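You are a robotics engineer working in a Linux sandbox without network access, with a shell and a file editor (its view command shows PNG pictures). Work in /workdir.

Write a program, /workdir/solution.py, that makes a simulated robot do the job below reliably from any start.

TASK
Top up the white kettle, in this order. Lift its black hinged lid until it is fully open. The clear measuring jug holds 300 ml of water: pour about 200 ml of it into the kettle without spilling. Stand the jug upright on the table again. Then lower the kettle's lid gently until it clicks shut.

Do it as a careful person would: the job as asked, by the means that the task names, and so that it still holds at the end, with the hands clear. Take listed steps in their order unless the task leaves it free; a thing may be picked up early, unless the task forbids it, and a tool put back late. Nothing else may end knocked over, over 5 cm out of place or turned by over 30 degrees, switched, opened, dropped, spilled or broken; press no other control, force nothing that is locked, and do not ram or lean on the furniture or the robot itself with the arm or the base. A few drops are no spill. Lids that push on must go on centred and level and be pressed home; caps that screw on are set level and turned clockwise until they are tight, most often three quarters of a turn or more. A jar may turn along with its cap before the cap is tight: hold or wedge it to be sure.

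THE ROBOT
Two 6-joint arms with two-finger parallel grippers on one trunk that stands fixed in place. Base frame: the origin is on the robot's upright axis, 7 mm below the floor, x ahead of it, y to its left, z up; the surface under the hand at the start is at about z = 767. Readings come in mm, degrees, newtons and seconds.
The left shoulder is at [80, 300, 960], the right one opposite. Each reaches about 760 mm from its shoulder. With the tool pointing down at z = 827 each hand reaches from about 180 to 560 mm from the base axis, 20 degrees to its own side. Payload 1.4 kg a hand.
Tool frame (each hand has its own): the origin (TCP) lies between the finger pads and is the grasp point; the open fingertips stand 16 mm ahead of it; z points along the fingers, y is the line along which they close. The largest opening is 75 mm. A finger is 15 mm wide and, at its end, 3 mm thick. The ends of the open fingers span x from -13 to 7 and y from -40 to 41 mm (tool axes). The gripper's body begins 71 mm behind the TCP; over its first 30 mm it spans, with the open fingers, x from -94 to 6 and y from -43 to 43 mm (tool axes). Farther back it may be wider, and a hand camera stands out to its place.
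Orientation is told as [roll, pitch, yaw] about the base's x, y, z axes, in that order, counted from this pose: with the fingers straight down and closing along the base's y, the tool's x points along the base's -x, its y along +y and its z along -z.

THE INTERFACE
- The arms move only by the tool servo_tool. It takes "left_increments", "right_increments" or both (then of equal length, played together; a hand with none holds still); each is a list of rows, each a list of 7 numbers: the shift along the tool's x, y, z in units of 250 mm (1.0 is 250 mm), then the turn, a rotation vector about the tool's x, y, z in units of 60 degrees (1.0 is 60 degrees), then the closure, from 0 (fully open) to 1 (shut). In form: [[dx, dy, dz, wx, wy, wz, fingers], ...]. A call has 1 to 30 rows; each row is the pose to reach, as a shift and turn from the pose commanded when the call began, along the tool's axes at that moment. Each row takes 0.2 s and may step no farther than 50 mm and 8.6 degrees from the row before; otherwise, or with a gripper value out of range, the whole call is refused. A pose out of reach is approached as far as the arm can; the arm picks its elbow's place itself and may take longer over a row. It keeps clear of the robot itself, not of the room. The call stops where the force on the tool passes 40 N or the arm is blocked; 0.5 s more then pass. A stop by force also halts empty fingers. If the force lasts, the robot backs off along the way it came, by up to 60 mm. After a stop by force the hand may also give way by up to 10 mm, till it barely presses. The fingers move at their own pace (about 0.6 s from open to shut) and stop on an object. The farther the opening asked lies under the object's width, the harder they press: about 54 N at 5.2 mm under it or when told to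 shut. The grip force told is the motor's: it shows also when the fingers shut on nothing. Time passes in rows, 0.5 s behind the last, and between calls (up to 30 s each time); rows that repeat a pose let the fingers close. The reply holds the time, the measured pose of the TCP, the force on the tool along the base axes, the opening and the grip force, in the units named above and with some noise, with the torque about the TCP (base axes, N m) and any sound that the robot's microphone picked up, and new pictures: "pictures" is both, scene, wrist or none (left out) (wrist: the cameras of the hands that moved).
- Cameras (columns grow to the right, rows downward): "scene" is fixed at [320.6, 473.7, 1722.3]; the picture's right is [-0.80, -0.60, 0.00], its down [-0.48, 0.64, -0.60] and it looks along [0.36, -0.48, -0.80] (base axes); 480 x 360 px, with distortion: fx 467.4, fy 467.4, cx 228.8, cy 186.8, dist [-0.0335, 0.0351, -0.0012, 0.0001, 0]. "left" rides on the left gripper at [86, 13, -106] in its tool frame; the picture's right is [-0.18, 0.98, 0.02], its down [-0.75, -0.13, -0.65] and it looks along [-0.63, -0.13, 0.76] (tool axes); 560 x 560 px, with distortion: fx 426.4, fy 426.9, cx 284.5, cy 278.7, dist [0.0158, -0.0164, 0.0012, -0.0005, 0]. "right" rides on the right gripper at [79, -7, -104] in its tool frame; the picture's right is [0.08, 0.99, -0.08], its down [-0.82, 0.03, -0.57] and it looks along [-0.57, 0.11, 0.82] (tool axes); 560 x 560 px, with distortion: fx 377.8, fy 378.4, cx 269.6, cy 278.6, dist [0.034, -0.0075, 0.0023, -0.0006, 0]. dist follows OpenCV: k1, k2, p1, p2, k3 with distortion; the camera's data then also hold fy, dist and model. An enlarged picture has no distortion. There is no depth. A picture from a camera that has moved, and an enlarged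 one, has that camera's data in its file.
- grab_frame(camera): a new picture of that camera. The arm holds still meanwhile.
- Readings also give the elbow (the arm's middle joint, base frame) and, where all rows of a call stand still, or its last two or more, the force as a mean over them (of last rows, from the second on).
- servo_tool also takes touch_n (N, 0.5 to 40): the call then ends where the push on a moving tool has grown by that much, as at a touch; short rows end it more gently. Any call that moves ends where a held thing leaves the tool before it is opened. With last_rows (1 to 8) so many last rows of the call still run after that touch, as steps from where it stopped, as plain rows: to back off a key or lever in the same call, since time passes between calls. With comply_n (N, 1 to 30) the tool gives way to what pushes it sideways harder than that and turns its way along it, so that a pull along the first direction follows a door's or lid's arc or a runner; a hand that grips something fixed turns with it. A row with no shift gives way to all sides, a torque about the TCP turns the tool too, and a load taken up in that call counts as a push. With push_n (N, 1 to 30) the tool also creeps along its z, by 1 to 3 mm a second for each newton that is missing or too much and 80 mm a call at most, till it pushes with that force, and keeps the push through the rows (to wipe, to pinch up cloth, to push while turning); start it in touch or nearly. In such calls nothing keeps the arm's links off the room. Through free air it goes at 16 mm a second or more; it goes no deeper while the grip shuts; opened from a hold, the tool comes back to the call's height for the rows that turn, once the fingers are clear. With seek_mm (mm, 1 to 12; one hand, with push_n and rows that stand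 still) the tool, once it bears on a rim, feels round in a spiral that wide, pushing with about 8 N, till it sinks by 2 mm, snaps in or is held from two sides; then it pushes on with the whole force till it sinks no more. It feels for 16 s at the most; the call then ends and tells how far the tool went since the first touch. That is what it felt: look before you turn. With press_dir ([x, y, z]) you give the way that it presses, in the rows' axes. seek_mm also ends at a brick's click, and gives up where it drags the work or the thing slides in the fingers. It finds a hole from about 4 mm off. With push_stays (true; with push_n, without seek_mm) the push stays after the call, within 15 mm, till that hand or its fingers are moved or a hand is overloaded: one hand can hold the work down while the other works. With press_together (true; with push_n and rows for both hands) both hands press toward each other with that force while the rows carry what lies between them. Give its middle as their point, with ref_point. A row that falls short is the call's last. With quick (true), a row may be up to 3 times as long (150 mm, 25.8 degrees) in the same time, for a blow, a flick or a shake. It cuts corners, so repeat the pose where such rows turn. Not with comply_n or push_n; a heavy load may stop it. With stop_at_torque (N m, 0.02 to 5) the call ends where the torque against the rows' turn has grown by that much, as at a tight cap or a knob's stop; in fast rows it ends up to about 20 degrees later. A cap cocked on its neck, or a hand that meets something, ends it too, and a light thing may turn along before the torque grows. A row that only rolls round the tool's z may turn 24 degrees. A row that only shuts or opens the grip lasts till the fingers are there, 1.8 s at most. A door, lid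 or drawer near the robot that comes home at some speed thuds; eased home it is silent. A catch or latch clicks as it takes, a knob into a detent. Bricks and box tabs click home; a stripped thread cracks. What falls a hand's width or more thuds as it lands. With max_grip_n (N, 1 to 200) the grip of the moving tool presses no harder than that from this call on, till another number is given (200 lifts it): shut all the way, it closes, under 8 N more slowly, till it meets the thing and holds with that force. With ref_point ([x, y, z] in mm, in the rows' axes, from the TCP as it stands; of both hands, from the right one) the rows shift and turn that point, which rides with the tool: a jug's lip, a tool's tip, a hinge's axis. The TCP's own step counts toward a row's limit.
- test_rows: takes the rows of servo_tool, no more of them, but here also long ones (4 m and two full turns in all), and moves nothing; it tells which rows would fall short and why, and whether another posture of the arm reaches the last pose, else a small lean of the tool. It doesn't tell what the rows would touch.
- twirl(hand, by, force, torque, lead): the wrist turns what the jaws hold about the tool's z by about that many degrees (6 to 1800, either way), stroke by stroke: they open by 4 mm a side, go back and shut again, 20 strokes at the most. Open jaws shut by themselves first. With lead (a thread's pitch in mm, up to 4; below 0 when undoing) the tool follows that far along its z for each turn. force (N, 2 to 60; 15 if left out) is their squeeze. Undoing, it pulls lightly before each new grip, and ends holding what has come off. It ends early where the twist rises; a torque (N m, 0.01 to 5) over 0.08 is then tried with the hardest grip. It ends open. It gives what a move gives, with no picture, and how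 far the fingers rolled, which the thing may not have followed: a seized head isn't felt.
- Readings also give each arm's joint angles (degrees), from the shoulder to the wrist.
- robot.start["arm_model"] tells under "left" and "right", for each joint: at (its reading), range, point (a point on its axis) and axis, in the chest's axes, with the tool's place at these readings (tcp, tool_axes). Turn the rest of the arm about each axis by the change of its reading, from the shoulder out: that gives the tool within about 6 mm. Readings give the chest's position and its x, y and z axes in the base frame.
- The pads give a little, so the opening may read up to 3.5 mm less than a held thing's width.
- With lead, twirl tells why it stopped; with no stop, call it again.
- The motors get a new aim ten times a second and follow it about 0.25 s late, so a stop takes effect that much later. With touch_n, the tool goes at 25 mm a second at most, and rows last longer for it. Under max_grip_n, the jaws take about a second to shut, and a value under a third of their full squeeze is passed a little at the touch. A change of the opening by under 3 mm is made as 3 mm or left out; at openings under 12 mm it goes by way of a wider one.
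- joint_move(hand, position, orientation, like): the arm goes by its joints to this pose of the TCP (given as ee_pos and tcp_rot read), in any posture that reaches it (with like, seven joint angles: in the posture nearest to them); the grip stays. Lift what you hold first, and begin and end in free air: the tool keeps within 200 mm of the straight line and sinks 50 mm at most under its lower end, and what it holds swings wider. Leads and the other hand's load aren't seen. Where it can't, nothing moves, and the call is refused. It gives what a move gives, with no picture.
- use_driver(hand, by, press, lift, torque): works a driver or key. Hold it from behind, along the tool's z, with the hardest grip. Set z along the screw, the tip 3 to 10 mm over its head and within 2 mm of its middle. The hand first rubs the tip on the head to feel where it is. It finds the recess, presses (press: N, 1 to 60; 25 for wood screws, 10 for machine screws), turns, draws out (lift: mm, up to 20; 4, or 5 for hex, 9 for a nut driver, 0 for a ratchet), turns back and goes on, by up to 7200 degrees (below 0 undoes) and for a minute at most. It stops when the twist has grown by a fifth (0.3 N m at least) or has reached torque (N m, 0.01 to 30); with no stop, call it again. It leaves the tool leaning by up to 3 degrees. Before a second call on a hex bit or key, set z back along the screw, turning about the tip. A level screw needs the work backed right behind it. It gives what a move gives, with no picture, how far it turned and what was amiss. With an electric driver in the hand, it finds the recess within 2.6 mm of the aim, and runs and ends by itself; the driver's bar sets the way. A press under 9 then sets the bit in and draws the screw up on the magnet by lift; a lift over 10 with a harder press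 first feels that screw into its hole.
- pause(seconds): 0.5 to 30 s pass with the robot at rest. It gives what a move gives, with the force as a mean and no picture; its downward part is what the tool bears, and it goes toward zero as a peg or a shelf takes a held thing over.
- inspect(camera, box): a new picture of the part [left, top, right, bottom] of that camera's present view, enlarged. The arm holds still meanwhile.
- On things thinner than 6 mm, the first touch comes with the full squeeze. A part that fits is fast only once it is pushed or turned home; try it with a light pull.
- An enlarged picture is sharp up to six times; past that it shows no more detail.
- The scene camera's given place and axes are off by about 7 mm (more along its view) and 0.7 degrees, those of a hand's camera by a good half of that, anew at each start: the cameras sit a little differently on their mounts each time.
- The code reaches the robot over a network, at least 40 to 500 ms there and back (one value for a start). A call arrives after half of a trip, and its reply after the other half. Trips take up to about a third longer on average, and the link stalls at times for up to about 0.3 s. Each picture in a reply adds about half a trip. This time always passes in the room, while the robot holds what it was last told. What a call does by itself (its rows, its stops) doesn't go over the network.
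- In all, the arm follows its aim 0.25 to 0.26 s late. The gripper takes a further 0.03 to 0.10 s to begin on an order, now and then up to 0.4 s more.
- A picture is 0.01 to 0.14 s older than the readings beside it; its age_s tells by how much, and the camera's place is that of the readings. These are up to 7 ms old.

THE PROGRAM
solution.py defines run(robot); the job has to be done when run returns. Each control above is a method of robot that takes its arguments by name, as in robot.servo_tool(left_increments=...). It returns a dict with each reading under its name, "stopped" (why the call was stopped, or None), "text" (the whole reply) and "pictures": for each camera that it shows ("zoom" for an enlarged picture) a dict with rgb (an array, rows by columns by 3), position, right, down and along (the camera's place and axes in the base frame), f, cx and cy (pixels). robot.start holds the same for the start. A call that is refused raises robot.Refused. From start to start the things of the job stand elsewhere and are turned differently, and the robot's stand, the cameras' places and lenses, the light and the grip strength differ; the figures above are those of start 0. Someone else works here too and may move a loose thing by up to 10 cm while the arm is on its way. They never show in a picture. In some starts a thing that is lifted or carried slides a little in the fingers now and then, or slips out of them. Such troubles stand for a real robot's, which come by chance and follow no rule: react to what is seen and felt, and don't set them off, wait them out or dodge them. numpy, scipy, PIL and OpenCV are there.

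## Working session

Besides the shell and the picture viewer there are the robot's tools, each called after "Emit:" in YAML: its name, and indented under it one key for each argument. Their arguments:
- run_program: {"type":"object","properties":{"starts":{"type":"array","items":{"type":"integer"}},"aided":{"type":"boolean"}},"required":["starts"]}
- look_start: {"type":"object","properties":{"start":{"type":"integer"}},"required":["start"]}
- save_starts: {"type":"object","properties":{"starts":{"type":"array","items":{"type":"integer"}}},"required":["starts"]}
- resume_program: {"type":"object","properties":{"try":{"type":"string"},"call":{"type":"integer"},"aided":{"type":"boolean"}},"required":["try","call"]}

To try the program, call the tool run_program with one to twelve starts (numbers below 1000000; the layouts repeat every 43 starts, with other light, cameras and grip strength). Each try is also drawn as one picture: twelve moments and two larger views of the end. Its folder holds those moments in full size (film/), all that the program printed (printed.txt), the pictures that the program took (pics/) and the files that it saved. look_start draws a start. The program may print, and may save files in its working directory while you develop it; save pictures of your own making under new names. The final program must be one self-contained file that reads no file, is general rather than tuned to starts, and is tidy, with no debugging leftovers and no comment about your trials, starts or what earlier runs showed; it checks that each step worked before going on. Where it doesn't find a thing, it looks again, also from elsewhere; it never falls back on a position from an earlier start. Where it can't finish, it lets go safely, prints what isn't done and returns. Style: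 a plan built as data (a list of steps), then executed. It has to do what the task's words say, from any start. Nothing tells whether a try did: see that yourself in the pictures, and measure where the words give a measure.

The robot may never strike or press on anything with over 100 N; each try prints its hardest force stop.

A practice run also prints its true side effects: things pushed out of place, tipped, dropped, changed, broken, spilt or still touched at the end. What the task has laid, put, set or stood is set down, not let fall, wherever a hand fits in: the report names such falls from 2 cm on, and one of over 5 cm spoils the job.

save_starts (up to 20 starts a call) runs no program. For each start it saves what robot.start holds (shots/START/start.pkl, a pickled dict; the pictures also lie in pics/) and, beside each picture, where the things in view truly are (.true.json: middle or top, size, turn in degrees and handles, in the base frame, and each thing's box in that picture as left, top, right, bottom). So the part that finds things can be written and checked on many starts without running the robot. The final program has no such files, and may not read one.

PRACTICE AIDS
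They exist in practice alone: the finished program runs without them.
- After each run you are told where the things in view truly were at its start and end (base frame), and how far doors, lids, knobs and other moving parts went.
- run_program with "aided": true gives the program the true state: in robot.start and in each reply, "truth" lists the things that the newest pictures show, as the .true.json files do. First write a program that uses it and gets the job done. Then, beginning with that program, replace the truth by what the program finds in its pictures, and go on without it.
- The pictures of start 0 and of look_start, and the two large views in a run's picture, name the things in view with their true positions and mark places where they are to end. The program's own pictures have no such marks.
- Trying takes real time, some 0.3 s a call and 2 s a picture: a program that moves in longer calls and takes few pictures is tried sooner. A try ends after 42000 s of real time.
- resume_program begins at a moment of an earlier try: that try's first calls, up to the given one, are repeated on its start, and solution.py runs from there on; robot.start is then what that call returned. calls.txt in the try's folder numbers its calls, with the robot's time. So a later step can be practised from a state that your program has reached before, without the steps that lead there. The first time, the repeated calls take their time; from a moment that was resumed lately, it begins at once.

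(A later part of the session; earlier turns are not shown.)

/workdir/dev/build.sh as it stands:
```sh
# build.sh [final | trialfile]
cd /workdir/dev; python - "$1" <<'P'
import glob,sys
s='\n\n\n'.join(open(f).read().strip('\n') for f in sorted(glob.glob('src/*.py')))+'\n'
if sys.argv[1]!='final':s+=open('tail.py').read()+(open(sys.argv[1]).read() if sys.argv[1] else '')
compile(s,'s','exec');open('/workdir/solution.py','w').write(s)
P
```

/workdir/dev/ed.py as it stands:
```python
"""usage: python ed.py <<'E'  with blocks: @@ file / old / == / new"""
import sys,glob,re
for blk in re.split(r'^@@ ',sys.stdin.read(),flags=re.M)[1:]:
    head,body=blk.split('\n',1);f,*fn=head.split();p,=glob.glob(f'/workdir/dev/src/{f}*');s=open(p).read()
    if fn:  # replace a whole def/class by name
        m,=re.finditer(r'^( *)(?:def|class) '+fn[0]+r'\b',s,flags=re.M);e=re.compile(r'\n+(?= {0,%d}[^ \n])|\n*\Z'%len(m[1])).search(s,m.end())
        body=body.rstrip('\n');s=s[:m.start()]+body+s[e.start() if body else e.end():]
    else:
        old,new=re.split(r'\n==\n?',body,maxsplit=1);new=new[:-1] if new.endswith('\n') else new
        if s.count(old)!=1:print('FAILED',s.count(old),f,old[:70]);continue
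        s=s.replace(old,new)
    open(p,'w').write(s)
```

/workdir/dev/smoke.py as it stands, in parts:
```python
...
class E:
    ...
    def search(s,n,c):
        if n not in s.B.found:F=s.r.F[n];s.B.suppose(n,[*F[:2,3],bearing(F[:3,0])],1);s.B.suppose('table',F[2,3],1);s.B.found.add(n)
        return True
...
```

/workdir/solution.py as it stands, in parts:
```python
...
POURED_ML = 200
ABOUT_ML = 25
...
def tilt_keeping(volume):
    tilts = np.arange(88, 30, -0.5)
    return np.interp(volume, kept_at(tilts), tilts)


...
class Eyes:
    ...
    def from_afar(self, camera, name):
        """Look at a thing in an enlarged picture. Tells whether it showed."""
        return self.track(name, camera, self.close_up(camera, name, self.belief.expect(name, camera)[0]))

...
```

```bash
cd /workdir/dev && python ed.py <<'E'
@@ 80
        hand, dry = self.arm.hand, tilt_keeping(self.water) - 9.5
==
        if not self.eyes.from_afar("scene", "kettle"):
            self.eyes.search("kettle", "scene")
        hand, dry = self.arm.hand, tilt_keeping(self.water) - 9.5
@@ 90
    if job.water_at_first
==
    if job.poured > POURED_ML + ABOUT_ML:
        print(f"Not done to measure: that is more than about {POURED_ML} ml.")
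    if job.water_at_first
E
bash build.sh final && cd /workdir && awk 'length>120' solution.py; wc -l solution.py; python - <<'E'
import ast,re,collections
s=open('/workdir/solution.py').read();t=ast.parse(s);c=collections.Counter(re.findall(r'\w+',s))
names=set()
for n in ast.walk(t):
    if isinstance(n,(ast.FunctionDef,ast.ClassDef)):names.add(n.name)
    if isinstance(n,ast.Name) and isinstance(n.ctx,ast.Store):names.add(n.id)
    if isinstance(n,ast.Attribute) and isinstance(n.ctx,ast.Store):names.add(n.attr)
    if isinstance(n,ast.alias):names.add(n.asname or n.name)
print('unused',[n for n in names if c[n]<2])
for f in ast.walk(t):
    if isinstance(f,ast.FunctionDef):
        st={n.id for n in ast.walk(f) if isinstance(n,ast.Name) and isinstance(n.ctx,ast.Store)}|{a.arg for a in f.args.args};ld={n.id for n in ast.walk(f) if isinstance(n,ast.Name) and isinstance(n.ctx,ast.Load)}
        if st-ld-{'_','self'}:print(f.name,st-ld-{'_','self'})
print([l for l in s.split('\n') if re.search(r'open\(|pickle|truth|trial|DEV|log\(',l)])
E
cd dev; (python smoke.py 0 $(seq 0 21) > s1.txt 2>&1 & python smoke.py 0 $(seq 22 42) > s2.txt 2>&1; wait); grep -v ':[lr]' s1.txt s2.txt; cat src/35*.py src/40*.py
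```

```text
1683 solution.py
unused ['__getitem__']
kettle_body {'lid'}
glass_outline {'level'}
finger_outline {'eye'}
['        self.tones = cv2.GaussianBlur(np.log(self.rgb.astype(np.float32) + 40), (0, 0), 0.7)', '    def lid_is_open(self):']
s1.txt:clean 22 picks [ 0  5 15  2]
s2.txt:clean 21 picks [ 0  9 12]
# ---------------------------------------------------------------- outlines
# An outline is an array of short edges, as a thing shows them to an eye in its own frame.
# Each edge has four rows: its start, its end, a point on its inner side, and that side's tint.

ANY, DARK, BLUE, RED = (0, 0, 0), (-1, -1, -1), (-1, 0, 1), (2, -1, -1)


def curve(points, inside=(0, 0, 0), tint=ANY):
    points = np.asarray(points, float)
    inside, tint = np.broadcast_to(inside, points.shape), np.broadcast_to(tint, points.shape)
    return np.stack([points[:-1], points[1:], (inside[:-1] + inside[1:]) / 2, tint[1:]], 1)


def polar(radius, angle, z):
    angle = np.radians(angle)
    return np.stack(np.broadcast_arrays(radius * np.cos(angle), radius * np.sin(angle), z), -1)


def ring(radius, z, tint=ANY, start=0, end=360, count=48, spout=0, width=17):
    angle = np.linspace(start, end, count + 1)
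    return curve(polar(radius + spout * np.exp(-((angle - 180) / width) ** 2), angle, z), (0, 0, z), tint)


def flanks(radius, z, eye, tint=ANY):
    """The two side contours of a round body."""
    graze = (radius - np.gradient(radius, z) * (z - eye[2])) / np.hypot(eye[0], eye[1])
    swing = np.degrees(np.arccos(np.clip(graze, -1, 1)))
    return [curve(polar(radius, bearing(eye) + side * swing, z), polar(0, 0, z), tint) for side in (1, -1)]


def contour(profile, eye, start, end, count):
    """The contour of a dark, round and flattish body, whose profile (radius, z) is given by four Bezier points."""
    part = np.linspace(0, 1, 60)[:, None]
    radius, z = sum(k * part ** i * (1 - part) ** (3 - i) * profile[i] for i, k in enumerate((1, 3, 3, 1))).T
    angle = np.linspace(start, end, count + 1)
    out, up = polar(1, angle, 0) @ eye - radius.max(), eye[2] - z[radius.argmax()]
    bulge = np.sign(up) * (radius * up - z * out[:, None]) / np.hypot(out, up)[:, None]
    weight = np.exp((bulge - bulge.max(1, keepdims=True)) / 0.05)
    weight /= weight.sum(1, keepdims=True)
    return curve(polar(weight @ radius, angle, weight @ z), (0, 0, z.mean()), DARK)


def handle(corners, rounding, thick, wide, eye, tint=ANY):
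    """The two contours of an oval bar that runs through corners (x, z)."""
    corners = np.insert(np.array(corners, float), 1, 0, axis=1)
    part = np.linspace(0, 1, 5)[:, None]
    line = [corners[:1]]
    for before, at, after in zip(corners, corners[1:], corners[2:]):
        bend = at + rounding * ((1 - part) ** 2 * unit(before - at) + part ** 2 * unit(after - at))
        line += [np.linspace(line[-1][-1], bend[0], 4 if len(line) == 1 else 9)[1:-1], bend]
    line = np.vstack(line + [np.linspace(line[-1][-1], corners[-1], 4 if len(line) > 3 else 11)[1:]])
    along = unit(np.gradient(line, axis=0))
    across, flat = unit(np.cross(along, eye - line)), np.cross(along, [0, 1, 0])
    a, b = thick * (across * flat).sum(1, keepdims=True), wide * across[:, 1:2]
    out = (thick * a * flat + wide * b * [0, 1, 0]) / np.hypot(a, b)
    return [curve(line + side * out, line, tint) for side in (1, -1)]


def moved(frame, outline):
    return np.concatenate([apply(frame, outline[:, :3]), outline[:, 3:]], 1)


def kettle_wall(z):
    return np.polyval(np.polyfit([15, 100, 190], [79.6, 70.3, 60.0], 2), z)


def kettle_side(eye):
    z, near = np.linspace(15, 170, 17), bearing(eye) + np.linspace(-70, 70, 21)
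    return np.vstack(flanks(kettle_wall(z), z, eye) + [
        curve(polar(79.5, near, 12.9), polar(79, near, 5), DARK),
        curve(polar(79.6, near, 0.5), polar(79, near, 5), DARK)])


def kettle_body(eye, lid):
    """The part of the kettle's outline that is the same however it is turned."""
    return np.vstack([ring(58, 195, count=32), kettle_side(eye)])


def lid_outline(eye):
    corner = np.degrees(np.arccos(-42.6 / 59))
    dome = contour([(58.7, 195.1), (61.8, 200.6), (50.9, 203.0), (0, 207.7)], eye, -corner, corner, 64)
    across = np.linspace(-1, 1, 19)
    low = polar(0, 0, 195.7) + np.outer(across, (0, 40, 0)) - (42.3, 0, 0)
    high = low + np.outer(2.3 + 2.1 * (1 - across ** 2), UP)
    front = [curve(high, (0, 0, 190)), curve(low if eye[0] < -42 else high, (0, 0, 205))]
    stem = shift(-12.5)
    eye = apply(inv(stem), eye)
    knob = [contour([(4.2, 212.6), (16.4, 215.1), (11.4, 224.4), (8.4, 224.0)], eye, 0, 360, 24),
            *flanks(np.full(4, 5.1), np.linspace(210, 215, 4), eye, DARK)]
    return np.vstack([dome, *front, moved(stem, np.vstack(knob))])


def kettle_outline(eye, lid):
    slant = lid_pose(lid)
    z = np.linspace(40.1, 143.3, 11)
    window = [curve(polar(kettle_wall(z) + 0.7, angle, z), polar(kettle_wall(z), -95, z), DARK)
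              for angle in (-101.8, -92.4)]
    across = np.linspace(-13.6, 13.2, 4)
    paddle = np.vstack([np.linspace((102, across[0]), (125.9, across[0]), 4), np.c_[[125.9] * 2, across[1:3]],
                        np.linspace((126.7, across[3]), (102, across[3]), 4)])
    switch = moved(about("z", -60.0) @ shift(z=17.9), curve(np.c_[paddle, [0] * 10], (112, 0, 0), DARK))
    grip = handle([(68, 176.3), (120.6, 180.8), (128.6, 44.0), (80, 33.7)], 31.4, 10.8, 11.3, eye, DARK)
    mouth = ring(56.4, 192.4, DARK, count=90, spout=19.9, width=17.1)
    top = moved(slant, lid_outline(apply(inv(slant), eye)))
    return np.vstack([top, mouth, kettle_side(eye), switch, *window, *grip])


def jug_wall(eye):
    foot = ring(48.7, 0, ANY, bearing(eye) - 80, bearing(eye) + 80, 18)
    return np.vstack([foot, *flanks(np.linspace(50.6, 58.6, 15), np.linspace(10, 135, 15), eye)])


def jug_water(eye, level):
    near = bearing(eye)
    return np.vstack([ring(jug_inside(level), level, BLUE, near + 80, near + 280, 28),
                      ring(jug_inside(level), level, ANY, near - 80, near + 80, 20)])


def jug_body(eye, level):
    """The part of the jug's outline that is the same however it is turned."""
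    return np.vstack([ring(59.3, 143.4, count=40), jug_wall(eye), jug_water(eye, level)])


def glass_outline(eye, level):
    """The jug without its water, which doesn't tip with it."""
    marks = [ring(jug_inside(z) + 3.3, z - 0.5, RED, -111.3, -101.3 if step % 2 else -94.4, 3 - step % 2)
             for step, z in enumerate(level_of(np.arange(250, 1001, 125)))]
    grip = handle([(61, 131.4), (97.4, 132.3), (93.9, 34)], 20.7, 4.7, 11.3, eye)
    return np.vstack([ring(59.3, 143.4, count=64, spout=12.2, width=17.1), jug_wall(eye), *grip, *marks])


def jug_outline(eye, level):
    return np.vstack([glass_outline(eye, level), jug_water(eye, level)])


def finger_outline(eye, gap):
    back = [(7, 1.7, 12.6), (7, 4.1, -0.4), (7, 6.1, -12.4), (7, 10.9, -24.4), (7, 16, -36.4), (7, 21, -48.4)]
    back = np.vstack([np.linspace(a, b, 3, endpoint=False) for a, b in zip(back, back[1:])])
    finger = np.vstack([curve(back, back * [1, 0, 1], DARK),
                        curve(np.linspace((-12, 0, 9.6), (-40, 0, -32.4), 9), (0, 9, -17), DARK),
                        curve(np.linspace((5, -0.5, 13.6), (-4, -0.5, 13.6), 4), (0, 3, 14), DARK),
                        curve(np.linspace((6.5, 0.2, 13.6), (6.5, 1.2, 13.6), 7), (0, 1, 0), DARK)])
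    return np.vstack([moved(np.diag([1, side, 1, 1]) @ shift(y=gap / 2), finger) for side in (1, -1)])


def behind_balls(points, eye, middles, radii):
    """Which points the balls hide; a ball round the eye hides nothing."""
    radii = radii * (norm(middles - eye, axis=1) > radii + 15)
    way = eye - points
    part = np.clip(np.einsum("pbi,pi->pb", middles - points[:, None], way) / (way ** 2).sum(1, keepdims=True), 0, 1)
    return (norm(points[:, None] + part[..., None] * way[:, None] - middles, axis=-1) < radii).any(1)


def behind_kettle(points, eye, lid):
    """Which points the kettle hides; all is given in the kettle's frame."""
    way = unit(eye - points)
    first = np.maximum((((0, 0, 150) - points) * way).sum(1) - 170, 4)
    steps = np.minimum(first[:, None] + np.arange(0, 300, 6), norm(eye - points, axis=1)[:, None])
    covered = (lid < 10) & (from_drum(points, 58, 0, 195) < 0) & (points[:, 0] > -42)
    return covered | (from_kettle(points[:, None] + steps[..., None] * way[:, None], lid) < -3).any(1)
# ---------------------------------------------------------------- fitting outlines to pictures

# change: of the pose (six numbers) and the value (one); match: the share of the outline that lies on edges.
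Fit = namedtuple("Fit", "change certainty match score")
FIT_NOISE = np.diag([1.4, 1.4, 1.4, 0.6, 0.6, 0.5, 0.5]) ** 2


class View:
    """A picture, freed of distortion and made ready for finding edges."""

    def __init__(self, picture):
        axes = np.stack([picture["right"], picture["down"], picture["along"]], 1)
        self.frame = pose(Rotation.from_matrix(axes).as_matrix(), picture["position"])
        self.focal = np.array([picture["f"], picture.get("fy", picture["f"])])
        self.middle = np.array([picture["cx"], picture["cy"]])
        self.rgb = picture["rgb"]
        self.size = np.array(self.rgb.shape[1::-1])
        if "dist" in picture:
            lens = np.vstack([np.c_[np.diag(self.focal), self.middle], [0, 0, 1]])
            maps = cv2.initUndistortRectifyMap(lens, np.array(picture["dist"]), None, lens,
                                               self.rgb.shape[1::-1], cv2.CV_32FC1)
            self.rgb = cv2.remap(self.rgb, *maps, cv2.INTER_CUBIC, borderMode=cv2.BORDER_REPLICATE)
        self.tones = cv2.GaussianBlur(np.log(self.rgb.astype(np.float32) + 40), (0, 0), 0.7)
        self.maps = {}

    def pixels(self, points):
        """Where points in the camera's frame show."""
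        return points[..., :2] / np.maximum(points[..., 2:], 1) * self.focal + self.middle

    def holds(self, pixels):
        return ((pixels > 4) & (pixels < self.size - 5)).all(-1)

    def edge_maps(self, faint, blur):
        """For each of twelve directions, how clearly an edge faces that way at each pixel."""
        if (faint, blur) not in self.maps:
            slope = (cv2.Sobel(self.tones, -1, 1, 0) + 1j * cv2.Sobel(self.tones, -1, 0, 1)) / 8
            doubled = (slope ** 2).mean(2)
            maps = np.stack([np.exp(5 * np.cos(np.angle(doubled) - k * np.pi / 6) - 5) for k in range(12)])
            maps = (maps - maps.mean(0)) * abs(doubled) / (abs(doubled) + faint ** 2)
            self.maps[faint, blur] = np.stack([cv2.GaussianBlur(one.astype(np.float32), (0, 0), blur) for one in maps])
        return self.maps[faint, blur]

    def votes(self, maps, start, end):
        """The support in the edge maps for edges between pixels."""
        facing = np.round((bearing(end - start) + 90) / 15).astype(int) % 12
        middle = np.round((start + end) / 2).astype(int)
        column, row = np.moveaxis(np.clip(middle, 0, self.size - 1), -1, 0)
        return maps[facing, row, column] * self.holds(middle)

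    def support(self, maps, frames, outline):
        """The sum of the votes for an outline, at each of some poses in the camera's frame."""
        return self.votes(maps, *(self.pixels(apply(frames, outline[:, i])) for i in (0, 1))).sum(-1)

    def edges_near(self, outline, reach, faint):
        """Across each edge of an outline in the camera's frame: its normal, and where and how clear real edges are."""
        start, end, inside = np.moveaxis(self.pixels(outline[:, :3]), 1, 0)
        normal = unit(end - start)[:, ::-1] * [-1, 1]
        normal *= np.where((normal * (inside - start)).sum(1, keepdims=True) < 0, -1, 1)
        steps = np.arange(-reach - 1, reach + 1.1, 0.5)
        spots = (start[:, None, None] + np.linspace(0.1, 0.9, 7)[:, None, None] * (end - start)[:, None, None]
                 + steps[:, None] * normal[:, None, None])
        tones = cv2.remap(self.tones, spots.reshape(-1, len(steps), 2).astype(np.float32), None, cv2.INTER_LINEAR,
                          borderMode=cv2.BORDER_REPLICATE).reshape(len(start), 7, -1, 3).mean(1)
        jump = tones[:, 2:] - tones[:, :-2]
        red = (outline[:, 3] == RED).all(1)  # these are thin lines, not edges
        jump[red] = ((tones[red] - np.median(tones[red], 1, keepdims=True)) @ RED)[:, 1:-1, None].clip(0) * RED / 12
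        strength = np.sqrt((jump ** 2).mean(2))
        before, at, after = strength[:, :-2], strength[:, 1:-1], strength[:, 2:]
        peak = (at > before) & (at >= after)
        offset = steps[2:-2] + peak * 0.25 * (after - before) / np.maximum(2 * at - before - after, 1e-9)
        tint = outline[:, None, 3]
        at = peak * np.where(tint.any(2), np.clip((jump[:, 1:-1] * tint).sum(2), 0, at), at)
        return normal, offset, at ** 2 / (at ** 2 + faint ** 2)


def placed(shape, frame, value, change):
    """A shape's outline in the camera's frame, after a change of its pose (six numbers) and its value (one)."""
    frame = frame @ nudge(change[:6])
    return moved(frame, shape(inv(frame)[:3, 3], value + change[6]))


def refine(view, shape, frame, value, spread, shown, faint, change):
    """Draw an outline onto the picture's edges. Spread is the covariance of the change that is expected."""
    belief = inv(spread)
    for blur in (6, 3.5, 2, 1.3, 1):
        outline = placed(shape, frame, value, change)[shown]
        normal, offset, clear = view.edges_near(outline, max(int(3 * blur), 9), faint)
        points = outline[:, :2].mean(1)
        steps = frame @ nudge(change[:6] + 0.01 * np.eye(6)) @ inv(frame @ nudge(change[:6]))
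        varied = points + (placed(shape, frame, value + 0.5, change)[shown][None, :, :2].mean(2) - points) / 50
        pixels = view.pixels(points)
        slopes = ((view.pixels(np.vstack([apply(steps, points), varied])) - pixels) * normal).sum(2).T / 0.01
        clear *= view.holds(pixels)[:, None]
        step = np.zeros(7)
        for _ in range(6):
            pull = clear * np.exp(-0.5 * ((offset - (slopes @ step)[:, None]) / blur) ** 2)
            weight = 1 / (pull.sum(1) + 0.15) / (2 * blur) ** 2
            certainty = slopes.T @ (slopes * (weight * pull.sum(1))[:, None])
            step = np.linalg.solve(certainty + belief, slopes.T @ (weight * (pull * offset).sum(1)) - belief @ change)
        change = change + step
    on, *beside = [(clear * np.exp(-0.5 * (offset - aside) ** 2)).max(1).sum() for aside in (0, -8, -5, 5, 8)]
    hits = on - np.mean(beside)
    return Fit(change, certainty, hits / max(view.holds(pixels).sum(), 1), hits - 0.3 * change @ belief @ change)


def fit_outline(view, shape, frame, value, spread, shown, faint):
    """The best fit of an outline that is expected at a pose in the camera's frame."""
    outline = placed(shape, frame, value, np.zeros(7))[shown]
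    outline = outline[view.holds(view.pixels(outline[:, 0]))]
    if len(outline) < 15:
        return Fit(np.zeros(7), np.zeros((7, 7)), 0, 0)
    middle = outline[:, 0].mean(0)
    nudged = apply(frame @ nudge(0.01 * np.eye(7, 6)) @ inv(frame), middle)
    slopes = (view.pixels(nudged) - view.pixels(middle)).T / 0.01
    scatter = slopes @ spread @ slopes.T
    reach = 2 * int(np.clip(1.6 * np.sqrt(scatter.diagonal().max()), 3, 50))
    shifts = np.stack(np.meshgrid(*[np.arange(-reach, reach + 1, 2)] * 2), -1)
    start, end = (view.pixels(outline[:, i]) + shifts[:, :, None] for i in (0, 1))
    score = view.votes(view.edge_maps(faint, 2), start, end).sum(-1)
    fits = [refine(view, shape, frame, value, spread, shown, faint, spread @ slopes.T @ inv(scatter) @ shifts[peak])
            for peak in peaks(score, 5, 4)]
    if spread[5, 5] > 2.5 ** 2:  # a round body fits about as well when it is turned wrongly
        change = max(fits, key=lambda fit: fit.score).change
        for yaw in (-9, 9):
            fits.append(refine(view, shape, frame, value, spread, shown, faint, change + yaw * np.eye(7)[5]))
    return max(fits, key=lambda fit: fit.score)


def peaks(score, width, count):
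    score = score.astype(np.float32)
    found = map(tuple, np.argwhere(score == cv2.dilate(score, np.ones((width, width)))))
    return sorted(found, key=lambda peak: -score[peak])[:count]
```

```bash
cd /workdir && cp solution.py dev/final_045.py && python -c "
import numpy as np,glob
used={int(d.split('start')[1]) for d in glob.glob('runs/*start*') if d.split('start')[1].isdigit()}
s=[int(x) for x in np.random.default_rng().integers(1000,1000000,12)];print(s,[x%43 for x in s],used&set(s))"
```

```text
[822953, 566854, 478039, 471466, 19040, 787332, 890285, 365181, 88614, 8249, 343749, 630806] [19, 28, 8, 14, 34, 2, 13, 25, 34, 36, 7, 39] set()
```

Emit:
run_program:
  starts: [822953,566854,478039,471466,19040,787332,890285,365181,88614,8249,343749,630806]

```text
start 822953: the program ran to its end; ended at 235 s after 114 calls; force stops 0; side effects: none; picture: runs/045_start822953/film.png
truly, at the start (base frame, mm): kettle lid middle [447.0, 107.0, 957.0], turned to -0.0 degrees (shut 0.0, open 82.0); measuring jug middle [586.0, -176.0, 831.0], turned 88.0 degrees; kettle middle [474.0, 114.0, 856.0], turned 15.0 degrees; microfibre cloth middle [532.0, -552.0, 761.0], its own corners [[387.0, -364.0, 762.0], [348.0, -685.0, 763.0], [668.0, -731.0, 761.0], [707.0, -410.0, 761.0]], 100% lying open; kettle switch middle [522.0, 26.0, 780.0], turned to -0.0 degrees (shut 0.0, open 14.0)
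truly, at the end (base frame, mm): kettle lid middle [449.0, 107.0, 957.0], turned to -0.0 degrees (shut 0.0, open 82.0); measuring jug middle [591.0, -175.0, 831.0], turned 86.0 degrees; kettle middle [476.0, 114.0, 856.0], turned 15.0 degrees; tea table top top [626.0, -602.0, 758.0], turned -7.0 degrees
truly, parts that move: kettle lid turns from 0 (shut) to 82 (open) degrees: -0 at the start, -0 to 82 on the way, -0 at the end; kettle switch turns from 0 (shut) to 14 (open) degrees: -0 at the start, -0 to -0 on the way, 0 at the end; spray bottle trigger turns from 0 (shut) to 20 (open) degrees: -0 at the start, -0 to -0 on the way, -0 at the end
Poured 203 of 286 ml; the jug stands and the lid is shut.

start 566854: the program ran to its end; ended at 391 s after 176 calls; force stops 0; side effects: none; picture: runs/045_start566854/film.png
truly, at the start (base frame, mm): kettle lid middle [486.0, 267.0, 960.0], turned to -0.0 degrees (shut 0.0, open 82.0); measuring jug middle [577.0, -20.0, 833.0], turned 93.0 degrees; kettle middle [467.0, 247.0, 859.0], turned -133.0 degrees; kettle switch middle [380.0, 296.0, 783.0], turned to -0.0 degrees (shut 0.0, open 14.0); microfibre cloth middle [683.0, -387.0, 764.0], its own corners [[508.0, -228.0, 765.0], [526.0, -551.0, 766.0], [848.0, -539.0, 764.0], [831.0, -216.0, 764.0]], 100% lying open; kettle base middle [710.0, 369.0, 772.0], turned -141.0 degrees
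truly, at the end (base frame, mm): kettle lid middle [489.0, 264.0, 960.0], turned to -0.0 degrees (shut 0.0, open 82.0); measuring jug middle [559.0, 18.0, 833.0], turned 72.0 degrees; kettle middle [470.0, 244.0, 859.0], turned -133.0 degrees; tea table top top [785.0, -419.0, 761.0], turned 4.0 degrees; kettle switch middle [383.0, 292.0, 783.0], turned to 0.0 degrees (shut 0.0, open 14.0)
truly, parts that move: kettle lid turns from 0 (shut) to 82 (open) degrees: -0 at the start, -0 to 82 on the way, -0 at the end; kettle switch turns from 0 (shut) to 14 (open) degrees: -0 at the start, -0 to -0 on the way, 0 at the end; spray bottle trigger turns from 0 (shut) to 20 (open) degrees: -0 at the start, -0 to -0 on the way, -0 at the end
Poured 214 of 297 ml; the jug stands and the lid is shut.

start 478039: the program ran to its end; ended at 289 s after 143 calls; force stops 0; side effects: none; picture: runs/045_start478039/film.png
truly, at the start (base frame, mm): kettle lid middle [516.0, 92.0, 959.0], turned to -0.0 degrees (shut 0.0, open 82.0); measuring jug middle [597.0, -263.0, 833.0], turned 63.0 degrees; kettle middle [513.0, 120.0, 858.0], turned 97.0 degrees; kettle switch middle [606.0, 156.0, 782.0], turned to -0.0 degrees (shut 0.0, open 14.0); microfibre cloth middle [524.0, -565.0, 763.0], its own corners [[378.0, -379.0, 764.0], [342.0, -701.0, 765.0], [662.0, -743.0, 763.0], [698.0, -422.0, 763.0]], 100% lying open; kettle base middle [741.0, 186.0, 772.0], turned -37.0 degrees; spray bottle middle [829.0, -197.0, 904.0], turned -141.0 degrees
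truly, at the end (base frame, mm): kettle lid middle [518.0, 96.0, 959.0], turned to -0.0 degrees (shut 0.0, open 82.0); measuring jug middle [611.0, -283.0, 833.0], turned -17.0 degrees; kettle middle [514.0, 124.0, 858.0], turned 99.0 degrees; tea table top top [619.0, -614.0, 760.0], turned -6.0 degrees
truly, parts that move: kettle lid turns from 0 (shut) to 82 (open) degrees: -0 at the start, -0 to 82 on the way, -0 at the end; kettle switch turns from 0 (shut) to 14 (open) degrees: -0 at the start, -0 to -0 on the way, 0 at the end; spray bottle trigger turns from 0 (shut) to 20 (open) degrees: -0 at the start, -0 to -0 on the way, -0 at the end
Poured 195 of 295 ml; the jug stands and the lid is shut.

start 471466: the program ran to its end; ended at 320 s after 138 calls; force stops 0; side effects: none; picture: runs/045_start471466/film.png
truly, at the start (base frame, mm): kettle lid middle [446.0, 187.0, 962.0], turned to -0.0 degrees (shut 0.0, open 82.0); measuring jug middle [537.0, -107.0, 835.0], turned -5.0 degrees; kettle middle [439.0, 160.0, 861.0], turned -104.0 degrees; tea table top top [738.0, -468.0, 763.0], turned 7.0 degrees; kettle switch middle [339.0, 161.0, 785.0], turned to -0.0 degrees (shut 0.0, open 14.0); microfibre cloth middle [635.0, -441.0, 766.0], its own corners [[452.0, -291.0, 767.0], [487.0, -613.0, 768.0], [808.0, -585.0, 766.0], [773.0, -263.0, 766.0]], 100% lying open; kettle base middle [624.0, 324.0, 774.0], turned -102.0 degrees
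truly, at the end (base frame, mm): kettle lid middle [446.0, 186.0, 962.0], turned to -0.0 degrees (shut 0.0, open 82.0); measuring jug middle [509.0, -70.0, 835.0], turned 17.0 degrees; kettle middle [438.0, 159.0, 861.0], turned -105.0 degrees; tea table top top [738.0, -468.0, 763.0], turned 7.0 degrees; kettle switch middle [339.0, 160.0, 785.0], turned to 0.0 degrees (shut 0.0, open 14.0)
truly, parts that move: kettle lid turns from 0 (shut) to 82 (open) degrees: -0 at the start, -0 to 82 on the way, -0 at the end; kettle switch turns from 0 (shut) to 14 (open) degrees: -0 at the start, -0 to -0 on the way, 0 at the end; spray bottle trigger turns from 0 (shut) to 20 (open) degrees: -0 at the start, -0 to -0 on the way, -0 at the end
Poured 189 of 292 ml; the jug stands and the lid is shut.

start 19040: the program ran to its end; ended at 324 s after 149 calls; force stops 0; side effects: none; picture: runs/045_start19040/film.png
truly, at the start (base frame, mm): kettle lid middle [626.0, 274.0, 964.0], turned to -0.0 degrees (shut 0.0, open 82.0); measuring jug middle [504.0, 20.0, 838.0], turned -46.0 degrees; kettle middle [598.0, 271.0, 863.0], turned -174.0 degrees; tea table top top [716.0, -492.0, 765.0], turned -1.0 degrees; kettle switch middle [563.0, 365.0, 787.0], turned to -0.0 degrees (shut 0.0, open 14.0); microfibre cloth middle [617.0, -451.0, 768.0], its own corners [[455.0, -280.0, 769.0], [448.0, -603.0, 770.0], [771.0, -616.0, 768.0], [777.0, -292.0, 768.0]], 100% lying open
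truly, at the end (base frame, mm): kettle lid middle [631.0, 270.0, 964.0], turned to -0.0 degrees (shut 0.0, open 82.0); measuring jug middle [506.0, 18.0, 838.0], turned -47.0 degrees; kettle middle [603.0, 266.0, 863.0], turned -171.0 degrees; tea table top top [716.0, -492.0, 765.0], turned -1.0 degrees
truly, parts that move: kettle lid turns from 0 (shut) to 82 (open) degrees: -0 at the start, -0 to 82 on the way, -0 at the end; kettle switch turns from 0 (shut) to 14 (open) degrees: -0 at the start, -0 to -0 on the way, 0 at the end; spray bottle trigger turns from 0 (shut) to 20 (open) degrees: -0 at the start, -0 to -0 on the way, -0 at the end
Poured 213 of 293 ml; the jug stands and the lid is shut.

start 787332: the program ran to its end; ended at 268 s after 142 calls; force stops 0; side effects: none; picture: runs/045_start787332/film.png
truly, at the start (base frame, mm): kettle lid middle [574.0, 27.0, 966.0], turned to -0.0 degrees (shut 0.0, open 82.0); measuring jug middle [515.0, -191.0, 839.0], turned 174.0 degrees; kettle middle [599.0, 15.0, 865.0], turned -23.0 degrees; tea table top top [744.0, -523.0, 767.0], turned -5.0 degrees; kettle switch middle [583.0, -83.0, 789.0], turned to -0.0 degrees (shut 0.0, open 14.0); microfibre cloth middle [649.0, -476.0, 770.0], its own corners [[499.0, -292.0, 771.0], [468.0, -614.0, 772.0], [789.0, -651.0, 770.0], [820.0, -329.0, 770.0]], 100% lying open; kettle base middle [789.0, 279.0, 778.0], turned -118.0 degrees
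truly, at the end (base frame, mm): kettle lid middle [576.0, 25.0, 966.0], turned to -0.0 degrees (shut 0.0, open 82.0); measuring jug middle [544.0, -175.0, 839.0], turned 137.0 degrees; kettle middle [601.0, 13.0, 865.0], turned -23.0 degrees; tea table top top [744.0, -523.0, 767.0], turned -5.0 degrees
truly, parts that move: kettle lid turns from 0 (shut) to 82 (open) degrees: -0 at the start, -0 to 82 on the way, -0 at the end; kettle switch turns from 0 (shut) to 14 (open) degrees: -0 at the start, -0 to -0 on the way, 0 at the end; spray bottle trigger turns from 0 (shut) to 20 (open) degrees: -0 at the start, -0 to -0 on the way, -0 at the end
Poured 196 of 291 ml; the jug stands and the lid is shut.

start 890285: the program ran to its end; ended at 359 s after 175 calls; force stops 0; side effects: none; picture: runs/045_start890285/film.png
truly, at the start (base frame, mm): kettle lid middle [576.0, 252.0, 949.0], turned to -0.0 degrees (shut 0.0, open 82.0); measuring jug middle [733.0, -65.0, 823.0], turned 117.0 degrees; kettle middle [580.0, 224.0, 848.0], turned -80.0 degrees; tea table top top [764.0, -416.0, 750.0], turned 7.0 degrees; kettle switch middle [489.0, 183.0, 772.0], turned to -0.0 degrees (shut 0.0, open 14.0); microfibre cloth middle [661.0, -389.0, 753.0], its own corners [[477.0, -240.0, 754.0], [513.0, -562.0, 755.0], [835.0, -532.0, 753.0], [798.0, -211.0, 753.0]], 100% lying open
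truly, at the end (base frame, mm): kettle lid middle [577.0, 251.0, 949.0], turned to -0.0 degrees (shut 0.0, open 82.0); measuring jug middle [533.0, 57.0, 823.0], turned 99.0 degrees; kettle middle [581.0, 223.0, 848.0], turned -81.0 degrees; tea table top top [764.0, -416.0, 750.0], turned 7.0 degrees
truly, parts that move: kettle lid turns from 0 (shut) to 82 (open) degrees: -0 at the start, -0 to 82 on the way, -0 at the end; kettle switch turns from 0 (shut) to 14 (open) degrees: -0 at the start, -0 to -0 on the way, 0 at the end; spray bottle trigger turns from 0 (shut) to 20 (open) degrees: -0 at the start, -0 to -0 on the way, -0 at the end
pour, and stand the jug: the right arm doesn't reach its goal
pour, and stand the jug: the check doesn't hold yet
Poured 176 of 290 ml; the jug stands and the lid is shut.

start 365181: the program ran to its end; ended at 230 s after 112 calls; force stops 0; side effects: none; picture: runs/045_start365181/film.png
truly, at the start (base frame, mm): kettle lid middle [451.0, 45.0, 959.0], turned to -0.0 degrees (shut 0.0, open 82.0); measuring jug middle [616.0, -165.0, 833.0], turned 94.0 degrees; kettle middle [478.0, 53.0, 859.0], turned 17.0 degrees; tea table top top [745.0, -564.0, 761.0], turned -1.0 degrees; kettle base middle [702.0, 224.0, 772.0], turned -107.0 degrees; microfibre cloth middle [646.0, -522.0, 764.0], its own corners [[486.0, -349.0, 764.0], [475.0, -672.0, 766.0], [798.0, -689.0, 764.0], [808.0, -365.0, 764.0]], 100% lying open; spray bottle middle [814.0, -198.0, 894.0], turned -109.0 degrees
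truly, at the end (base frame, mm): kettle lid middle [453.0, 43.0, 959.0], turned to -0.0 degrees (shut 0.0, open 82.0); measuring jug middle [621.0, -166.0, 833.0], turned 94.0 degrees; kettle middle [479.0, 52.0, 859.0], turned 19.0 degrees; tea table top top [745.0, -564.0, 761.0], turned -1.0 degrees
truly, parts that move: kettle lid turns from 0 (shut) to 82 (open) degrees: -0 at the start, -0 to 82 on the way, -0 at the end; spray bottle trigger turns from 0 (shut) to 20 (open) degrees: -0 at the start, -0 to -0 on the way, -0 at the end; kettle switch turns from 0 (shut) to 14 (open) degrees: 0 at the start, 0 to 0 on the way, 0 at the end
Poured 188 of 305 ml; the jug stands and the lid is shut.

start 88614: the program ran to its end; ended at 382 s after 167 calls; force stops 0; side effects: none; picture: runs/045_start88614/film.png
truly, at the start (base frame, mm): kettle lid middle [626.0, 274.0, 964.0], turned to -0.0 degrees (shut 0.0, open 82.0); measuring jug middle [504.0, 20.0, 838.0], turned -46.0 degrees; kettle middle [598.0, 271.0, 863.0], turned -174.0 degrees; tea table top top [716.0, -492.0, 765.0], turned -1.0 degrees; kettle switch middle [563.0, 365.0, 787.0], turned to -0.0 degrees (shut 0.0, open 14.0); microfibre cloth middle [617.0, -451.0, 768.0], its own corners [[455.0, -280.0, 769.0], [448.0, -603.0, 770.0], [771.0, -616.0, 768.0], [777.0, -292.0, 768.0]], 100% lying open
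truly, at the end (base frame, mm): kettle lid middle [625.0, 263.0, 964.0], turned to -0.0 degrees (shut 0.0, open 82.0); measuring jug middle [504.0, 19.0, 838.0], turned -46.0 degrees; kettle middle [597.0, 259.0, 863.0], turned -169.0 degrees; tea table top top [716.0, -492.0, 765.0], turned -1.0 degrees
truly, parts that move: kettle lid turns from 0 (shut) to 82 (open) degrees: -0 at the start, -0 to 82 on the way, -0 at the end; kettle switch turns from 0 (shut) to 14 (open) degrees: -0 at the start, -0 to -0 on the way, 0 at the end; spray bottle trigger turns from 0 (shut) to 20 (open) degrees: -0 at the start, -0 to -0 on the way, -0 at the end
leave the kettle turned as it was: the left arm is at the end of its reach
Poured 193 of 312 ml; the jug stands and the lid is shut.

start 8249: the program ran to its end; ended at 237 s after 125 calls; force stops 0; side effects: none; picture: runs/045_start8249/film.png
truly, at the start (base frame, mm): kettle lid middle [510.0, 14.0, 968.0], turned to -0.0 degrees (shut 0.0, open 82.0); measuring jug middle [486.0, -257.0, 842.0], turned 163.0 degrees; kettle middle [511.0, 42.0, 867.0], turned 89.0 degrees; tea table top top [729.0, -576.0, 769.0], turned -2.0 degrees; kettle switch middle [608.0, 65.0, 791.0], turned to -0.0 degrees (shut 0.0, open 14.0); microfibre cloth middle [631.0, -533.0, 772.0], its own corners [[473.0, -357.0, 773.0], [458.0, -680.0, 774.0], [780.0, -702.0, 772.0], [795.0, -379.0, 772.0]], 100% lying open; kettle base middle [810.0, 217.0, 781.0], turned -96.0 degrees
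truly, at the end (base frame, mm): kettle lid middle [513.0, 14.0, 968.0], turned to -0.0 degrees (shut 0.0, open 82.0); measuring jug middle [491.0, -260.0, 842.0], turned 166.0 degrees; kettle middle [513.0, 42.0, 867.0], turned 91.0 degrees; tea table top top [729.0, -576.0, 769.0], turned -2.0 degrees
truly, parts that move: kettle lid turns from 0 (shut) to 82 (open) degrees: -0 at the start, -0 to 82 on the way, -0 at the end; kettle switch turns from 0 (shut) to 14 (open) degrees: -0 at the start, -0 to -0 on the way, 0 at the end; spray bottle trigger turns from 0 (shut) to 20 (open) degrees: -0 at the start, -0 to -0 on the way, -0 at the end
Poured 200 of 283 ml; the jug stands and the lid is shut.

start 343749: the program ran to its end; ended at 513 s after 297 calls; force stops 0; side effects: jug tipped; spilled 294 ml or g; kettle was pushed out of place; something was spilt; picture: runs/045_start343749/film.png
truly, at the start (base frame, mm): kettle lid middle [621.0, 300.0, 949.0], turned to -0.0 degrees (shut 0.0, open 82.0); measuring jug middle [766.0, -74.0, 823.0], turned 33.0 degrees; kettle middle [593.0, 299.0, 848.0], turned -177.0 degrees; kettle switch middle [565.0, 395.0, 773.0], turned to -0.0 degrees (shut 0.0, open 14.0); microfibre cloth middle [604.0, -391.0, 753.0], its own corners [[427.0, -235.0, 754.0], [450.0, -558.0, 756.0], [772.0, -541.0, 754.0], [749.0, -219.0, 754.0]], 100% lying open
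truly, at the end (base frame, mm): kettle lid middle [627.0, 358.0, 1007.0], turned to 82.0 degrees (shut 0.0, open 82.0); measuring jug middle [592.0, 78.0, 799.0], turned -24.0 degrees; kettle middle [627.0, 336.0, 848.0], turned 87.0 degrees; tea table top top [707.0, -422.0, 751.0], turned 4.0 degrees
truly, parts that move: kettle lid turns from 0 (shut) to 82 (open) degrees: -0 at the start, -0 to 82 on the way, 82 at the end; kettle switch turns from 0 (shut) to 14 (open) degrees: -0 at the start, -0 to -0 on the way, 0 at the end; spray bottle trigger turns from 0 (shut) to 20 (open) degrees: -0 at the start, -0 to -0 on the way, -0 at the end
pour, and stand the jug: the left arm stopped: stopped in row 10 (left hand): the held thing left the tool; the commanded pose is now the measured one
pour, and stand the jug: the jug is nowhere to be seen
pour, and stand the jug: the jug is nowhere to be seen
pour, and stand the jug: the jug is nowhere to be seen
Not done: pour, and stand the jug; lower the lid; click the lid shut; leave the kettle turned as it was; take the hands clear

start 630806: the program ran to its end; ended at 319 s after 142 calls; force stops 0; side effects: none; picture: runs/045_start630806/film.png
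truly, at the start (base frame, mm): kettle lid middle [665.0, 266.0, 952.0], turned to -0.0 degrees (shut 0.0, open 82.0); measuring jug middle [617.0, -173.0, 826.0], turned -30.0 degrees; kettle middle [693.0, 264.0, 851.0], turned -3.0 degrees; microfibre cloth middle [650.0, -487.0, 756.0], its own corners [[489.0, -313.0, 757.0], [478.0, -637.0, 758.0], [801.0, -654.0, 756.0], [812.0, -331.0, 756.0]], 100% lying open; kettle switch middle [711.0, 166.0, 775.0], turned to -0.0 degrees (shut 0.0, open 14.0)
truly, at the end (base frame, mm): kettle lid middle [670.0, 265.0, 952.0], turned to -0.0 degrees (shut 0.0, open 82.0); measuring jug middle [545.0, -84.0, 826.0], turned 50.0 degrees; kettle middle [698.0, 264.0, 851.0], turned -3.0 degrees
truly, parts that move: kettle lid turns from 0 (shut) to 82 (open) degrees: -0 at the start, -0 to 82 on the way, -0 at the end; kettle switch turns from 0 (shut) to 14 (open) degrees: -0 at the start, -0 to -0 on the way, 0 at the end; spray bottle trigger turns from 0 (shut) to 20 (open) degrees: -0 at the start, -0 to -0 on the way, -0 at the end
Poured 216 of 283 ml; the jug stands and the lid is shut.
```

View /workdir/runs/045_start343749/film.png

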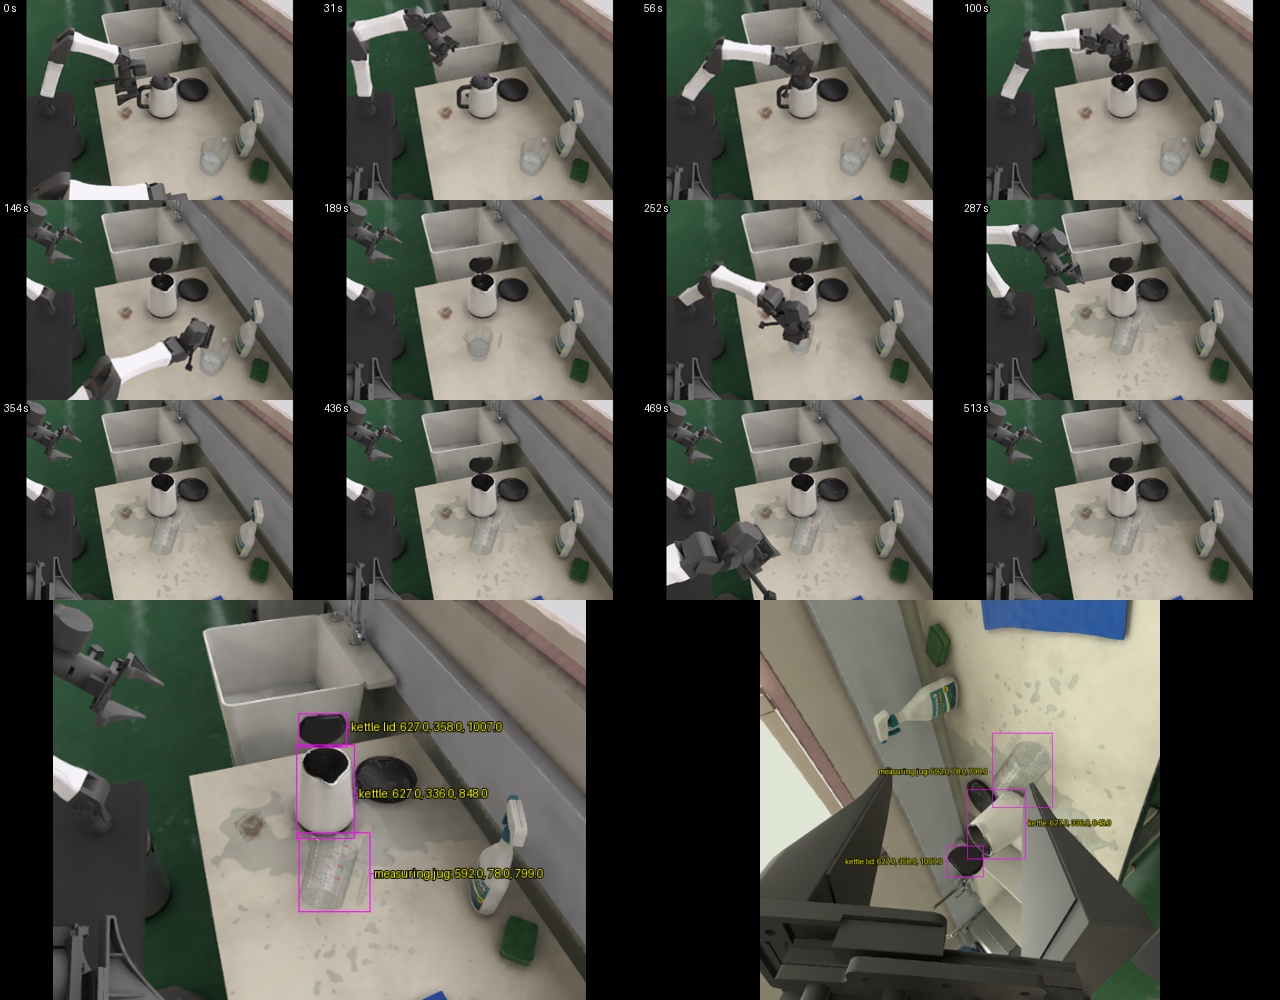

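```bash
cd /workdir/runs/045_start343749 && ls . | head; ls pics | sed -n '1,400p' | grep png | tr '\n' ' ' | cut -c1-1800; echo; grep -n -i -B12 -A3 "left the tool" calls.txt | cut -c1-260; head -3 calls.txt | cut -c1-300
```

```text
calls.txt
film
film.png
pics
printed.txt
solution.py
000_left.png 000_right.png 000_scene.png 010_scene.png 011_zoom.png 012_scene.png 013_zoom.png 016_zoom.png 017_left.png 020_zoom.png 021_left.png 024_zoom.png 025_left.png 027_zoom.png 028_left.png 042_zoom.png 043_left.png 045_zoom.png 046_left.png 049_zoom.png 050_left.png 062_left.png 063_zoom.png 065_scene.png 068_zoom.png 069_right.png 073_zoom.png 074_right.png 078_zoom.png 079_right.png 081_zoom.png 082_right.png 091_right.png 092_zoom.png 094_right.png 095_zoom.png 106_zoom.png 107_right.png 110_scene.png 112_zoom.png 113_left.png 115_zoom.png 117_left.png 122_left.png 123_zoom.png 126_left.png 127_zoom.png 136_zoom.png 137_left.png 140_zoom.png 141_left.png 143_zoom.png 144_left.png 150_left.png 151_zoom.png 152_zoom.png 159_scene.png 160_zoom.png 161_scene.png 162_zoom.png 163_zoom.png 164_zoom.png 165_zoom.png 167_left.png 168_zoom.png 169_zoom.png 170_zoom.png 171_zoom.png 172_scene.png 173_zoom.png 174_zoom.png 175_zoom.png 176_zoom.png 179_right.png 180_zoom.png 181_zoom.png 182_zoom.png 184_zoom.png 185_scene.png 186_zoom.png 187_zoom.png 188_zoom.png 189_zoom.png 191_right.png 192_zoom.png 193_zoom.png 194_zoom.png 195_zoom.png 196_scene.png 197_zoom.png 198_zoom.png 199_zoom.png 200_zoom.png 202_right.png 203_zoom.png 204_zoom.png 205_zoom.png 206_zoom.png 207_scene.png 208_zoom.png 209_zoom.png 210_zoom.png 211_zoom.png 216_scene.png 217_zoom.png 218_scene.png 219_zoom.png 220_zoom.png 221_zoom.png 222_zoom.png 224_left.png 225_zoom.png 226_zoom.png 227_zoom.png 228_zoom.png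 229_scene.png 230_zoom.png 231_zoom.png 232_zoom.png 233_zoom.png 236_right.png 237_zoom.png 238_zoom.png 239_zoom.png 240_zoom.png 241_scene.png 242_zoom.png 243_zoom.png 244_zoom.png 245_zoom.png 247_right.png 248_zoom.png 249_zoom.png 250_zoom.png 251_zoom.png 252_scene.png 253

1 1.8 s servo_tool
2 5.5 s servo_tool
3 10.4 s servo_tool
```

```bash
cd /workdir/runs/045_start343749 && sed -n 143,158p calls.txt | tr '\n' ';'; python -c "
import cv2,numpy as np
I=[cv2.imread('pics/'+n+'.png') for n in ('144_left','150_left','151_zoom')]
cv2.imwrite('/workdir/dev/a.png',np.hstack([cv2.resize(i,None,fx=460/i.shape[0],fy=460/i.shape[0]) for i in I]))"; cd /workdir/dev; bash build.sh
```

```text
143 286.6 s grab_frame;144 287.2 s inspect;145 288.2 s inspect;146 289.8 s inspect;147 290.8 s inspect;148 294.8 s servo_tool;149 297.7 s servo_tool;150 297.8 s grab_frame;151 298.4 s inspect;152 300.1 s inspect;153 302.1 s inspect;154 303.8 s inspect;155 305.8 s grab_frame;156 306.4 s inspect;157 307.9 s inspect;158 308.9 s inspect;
```

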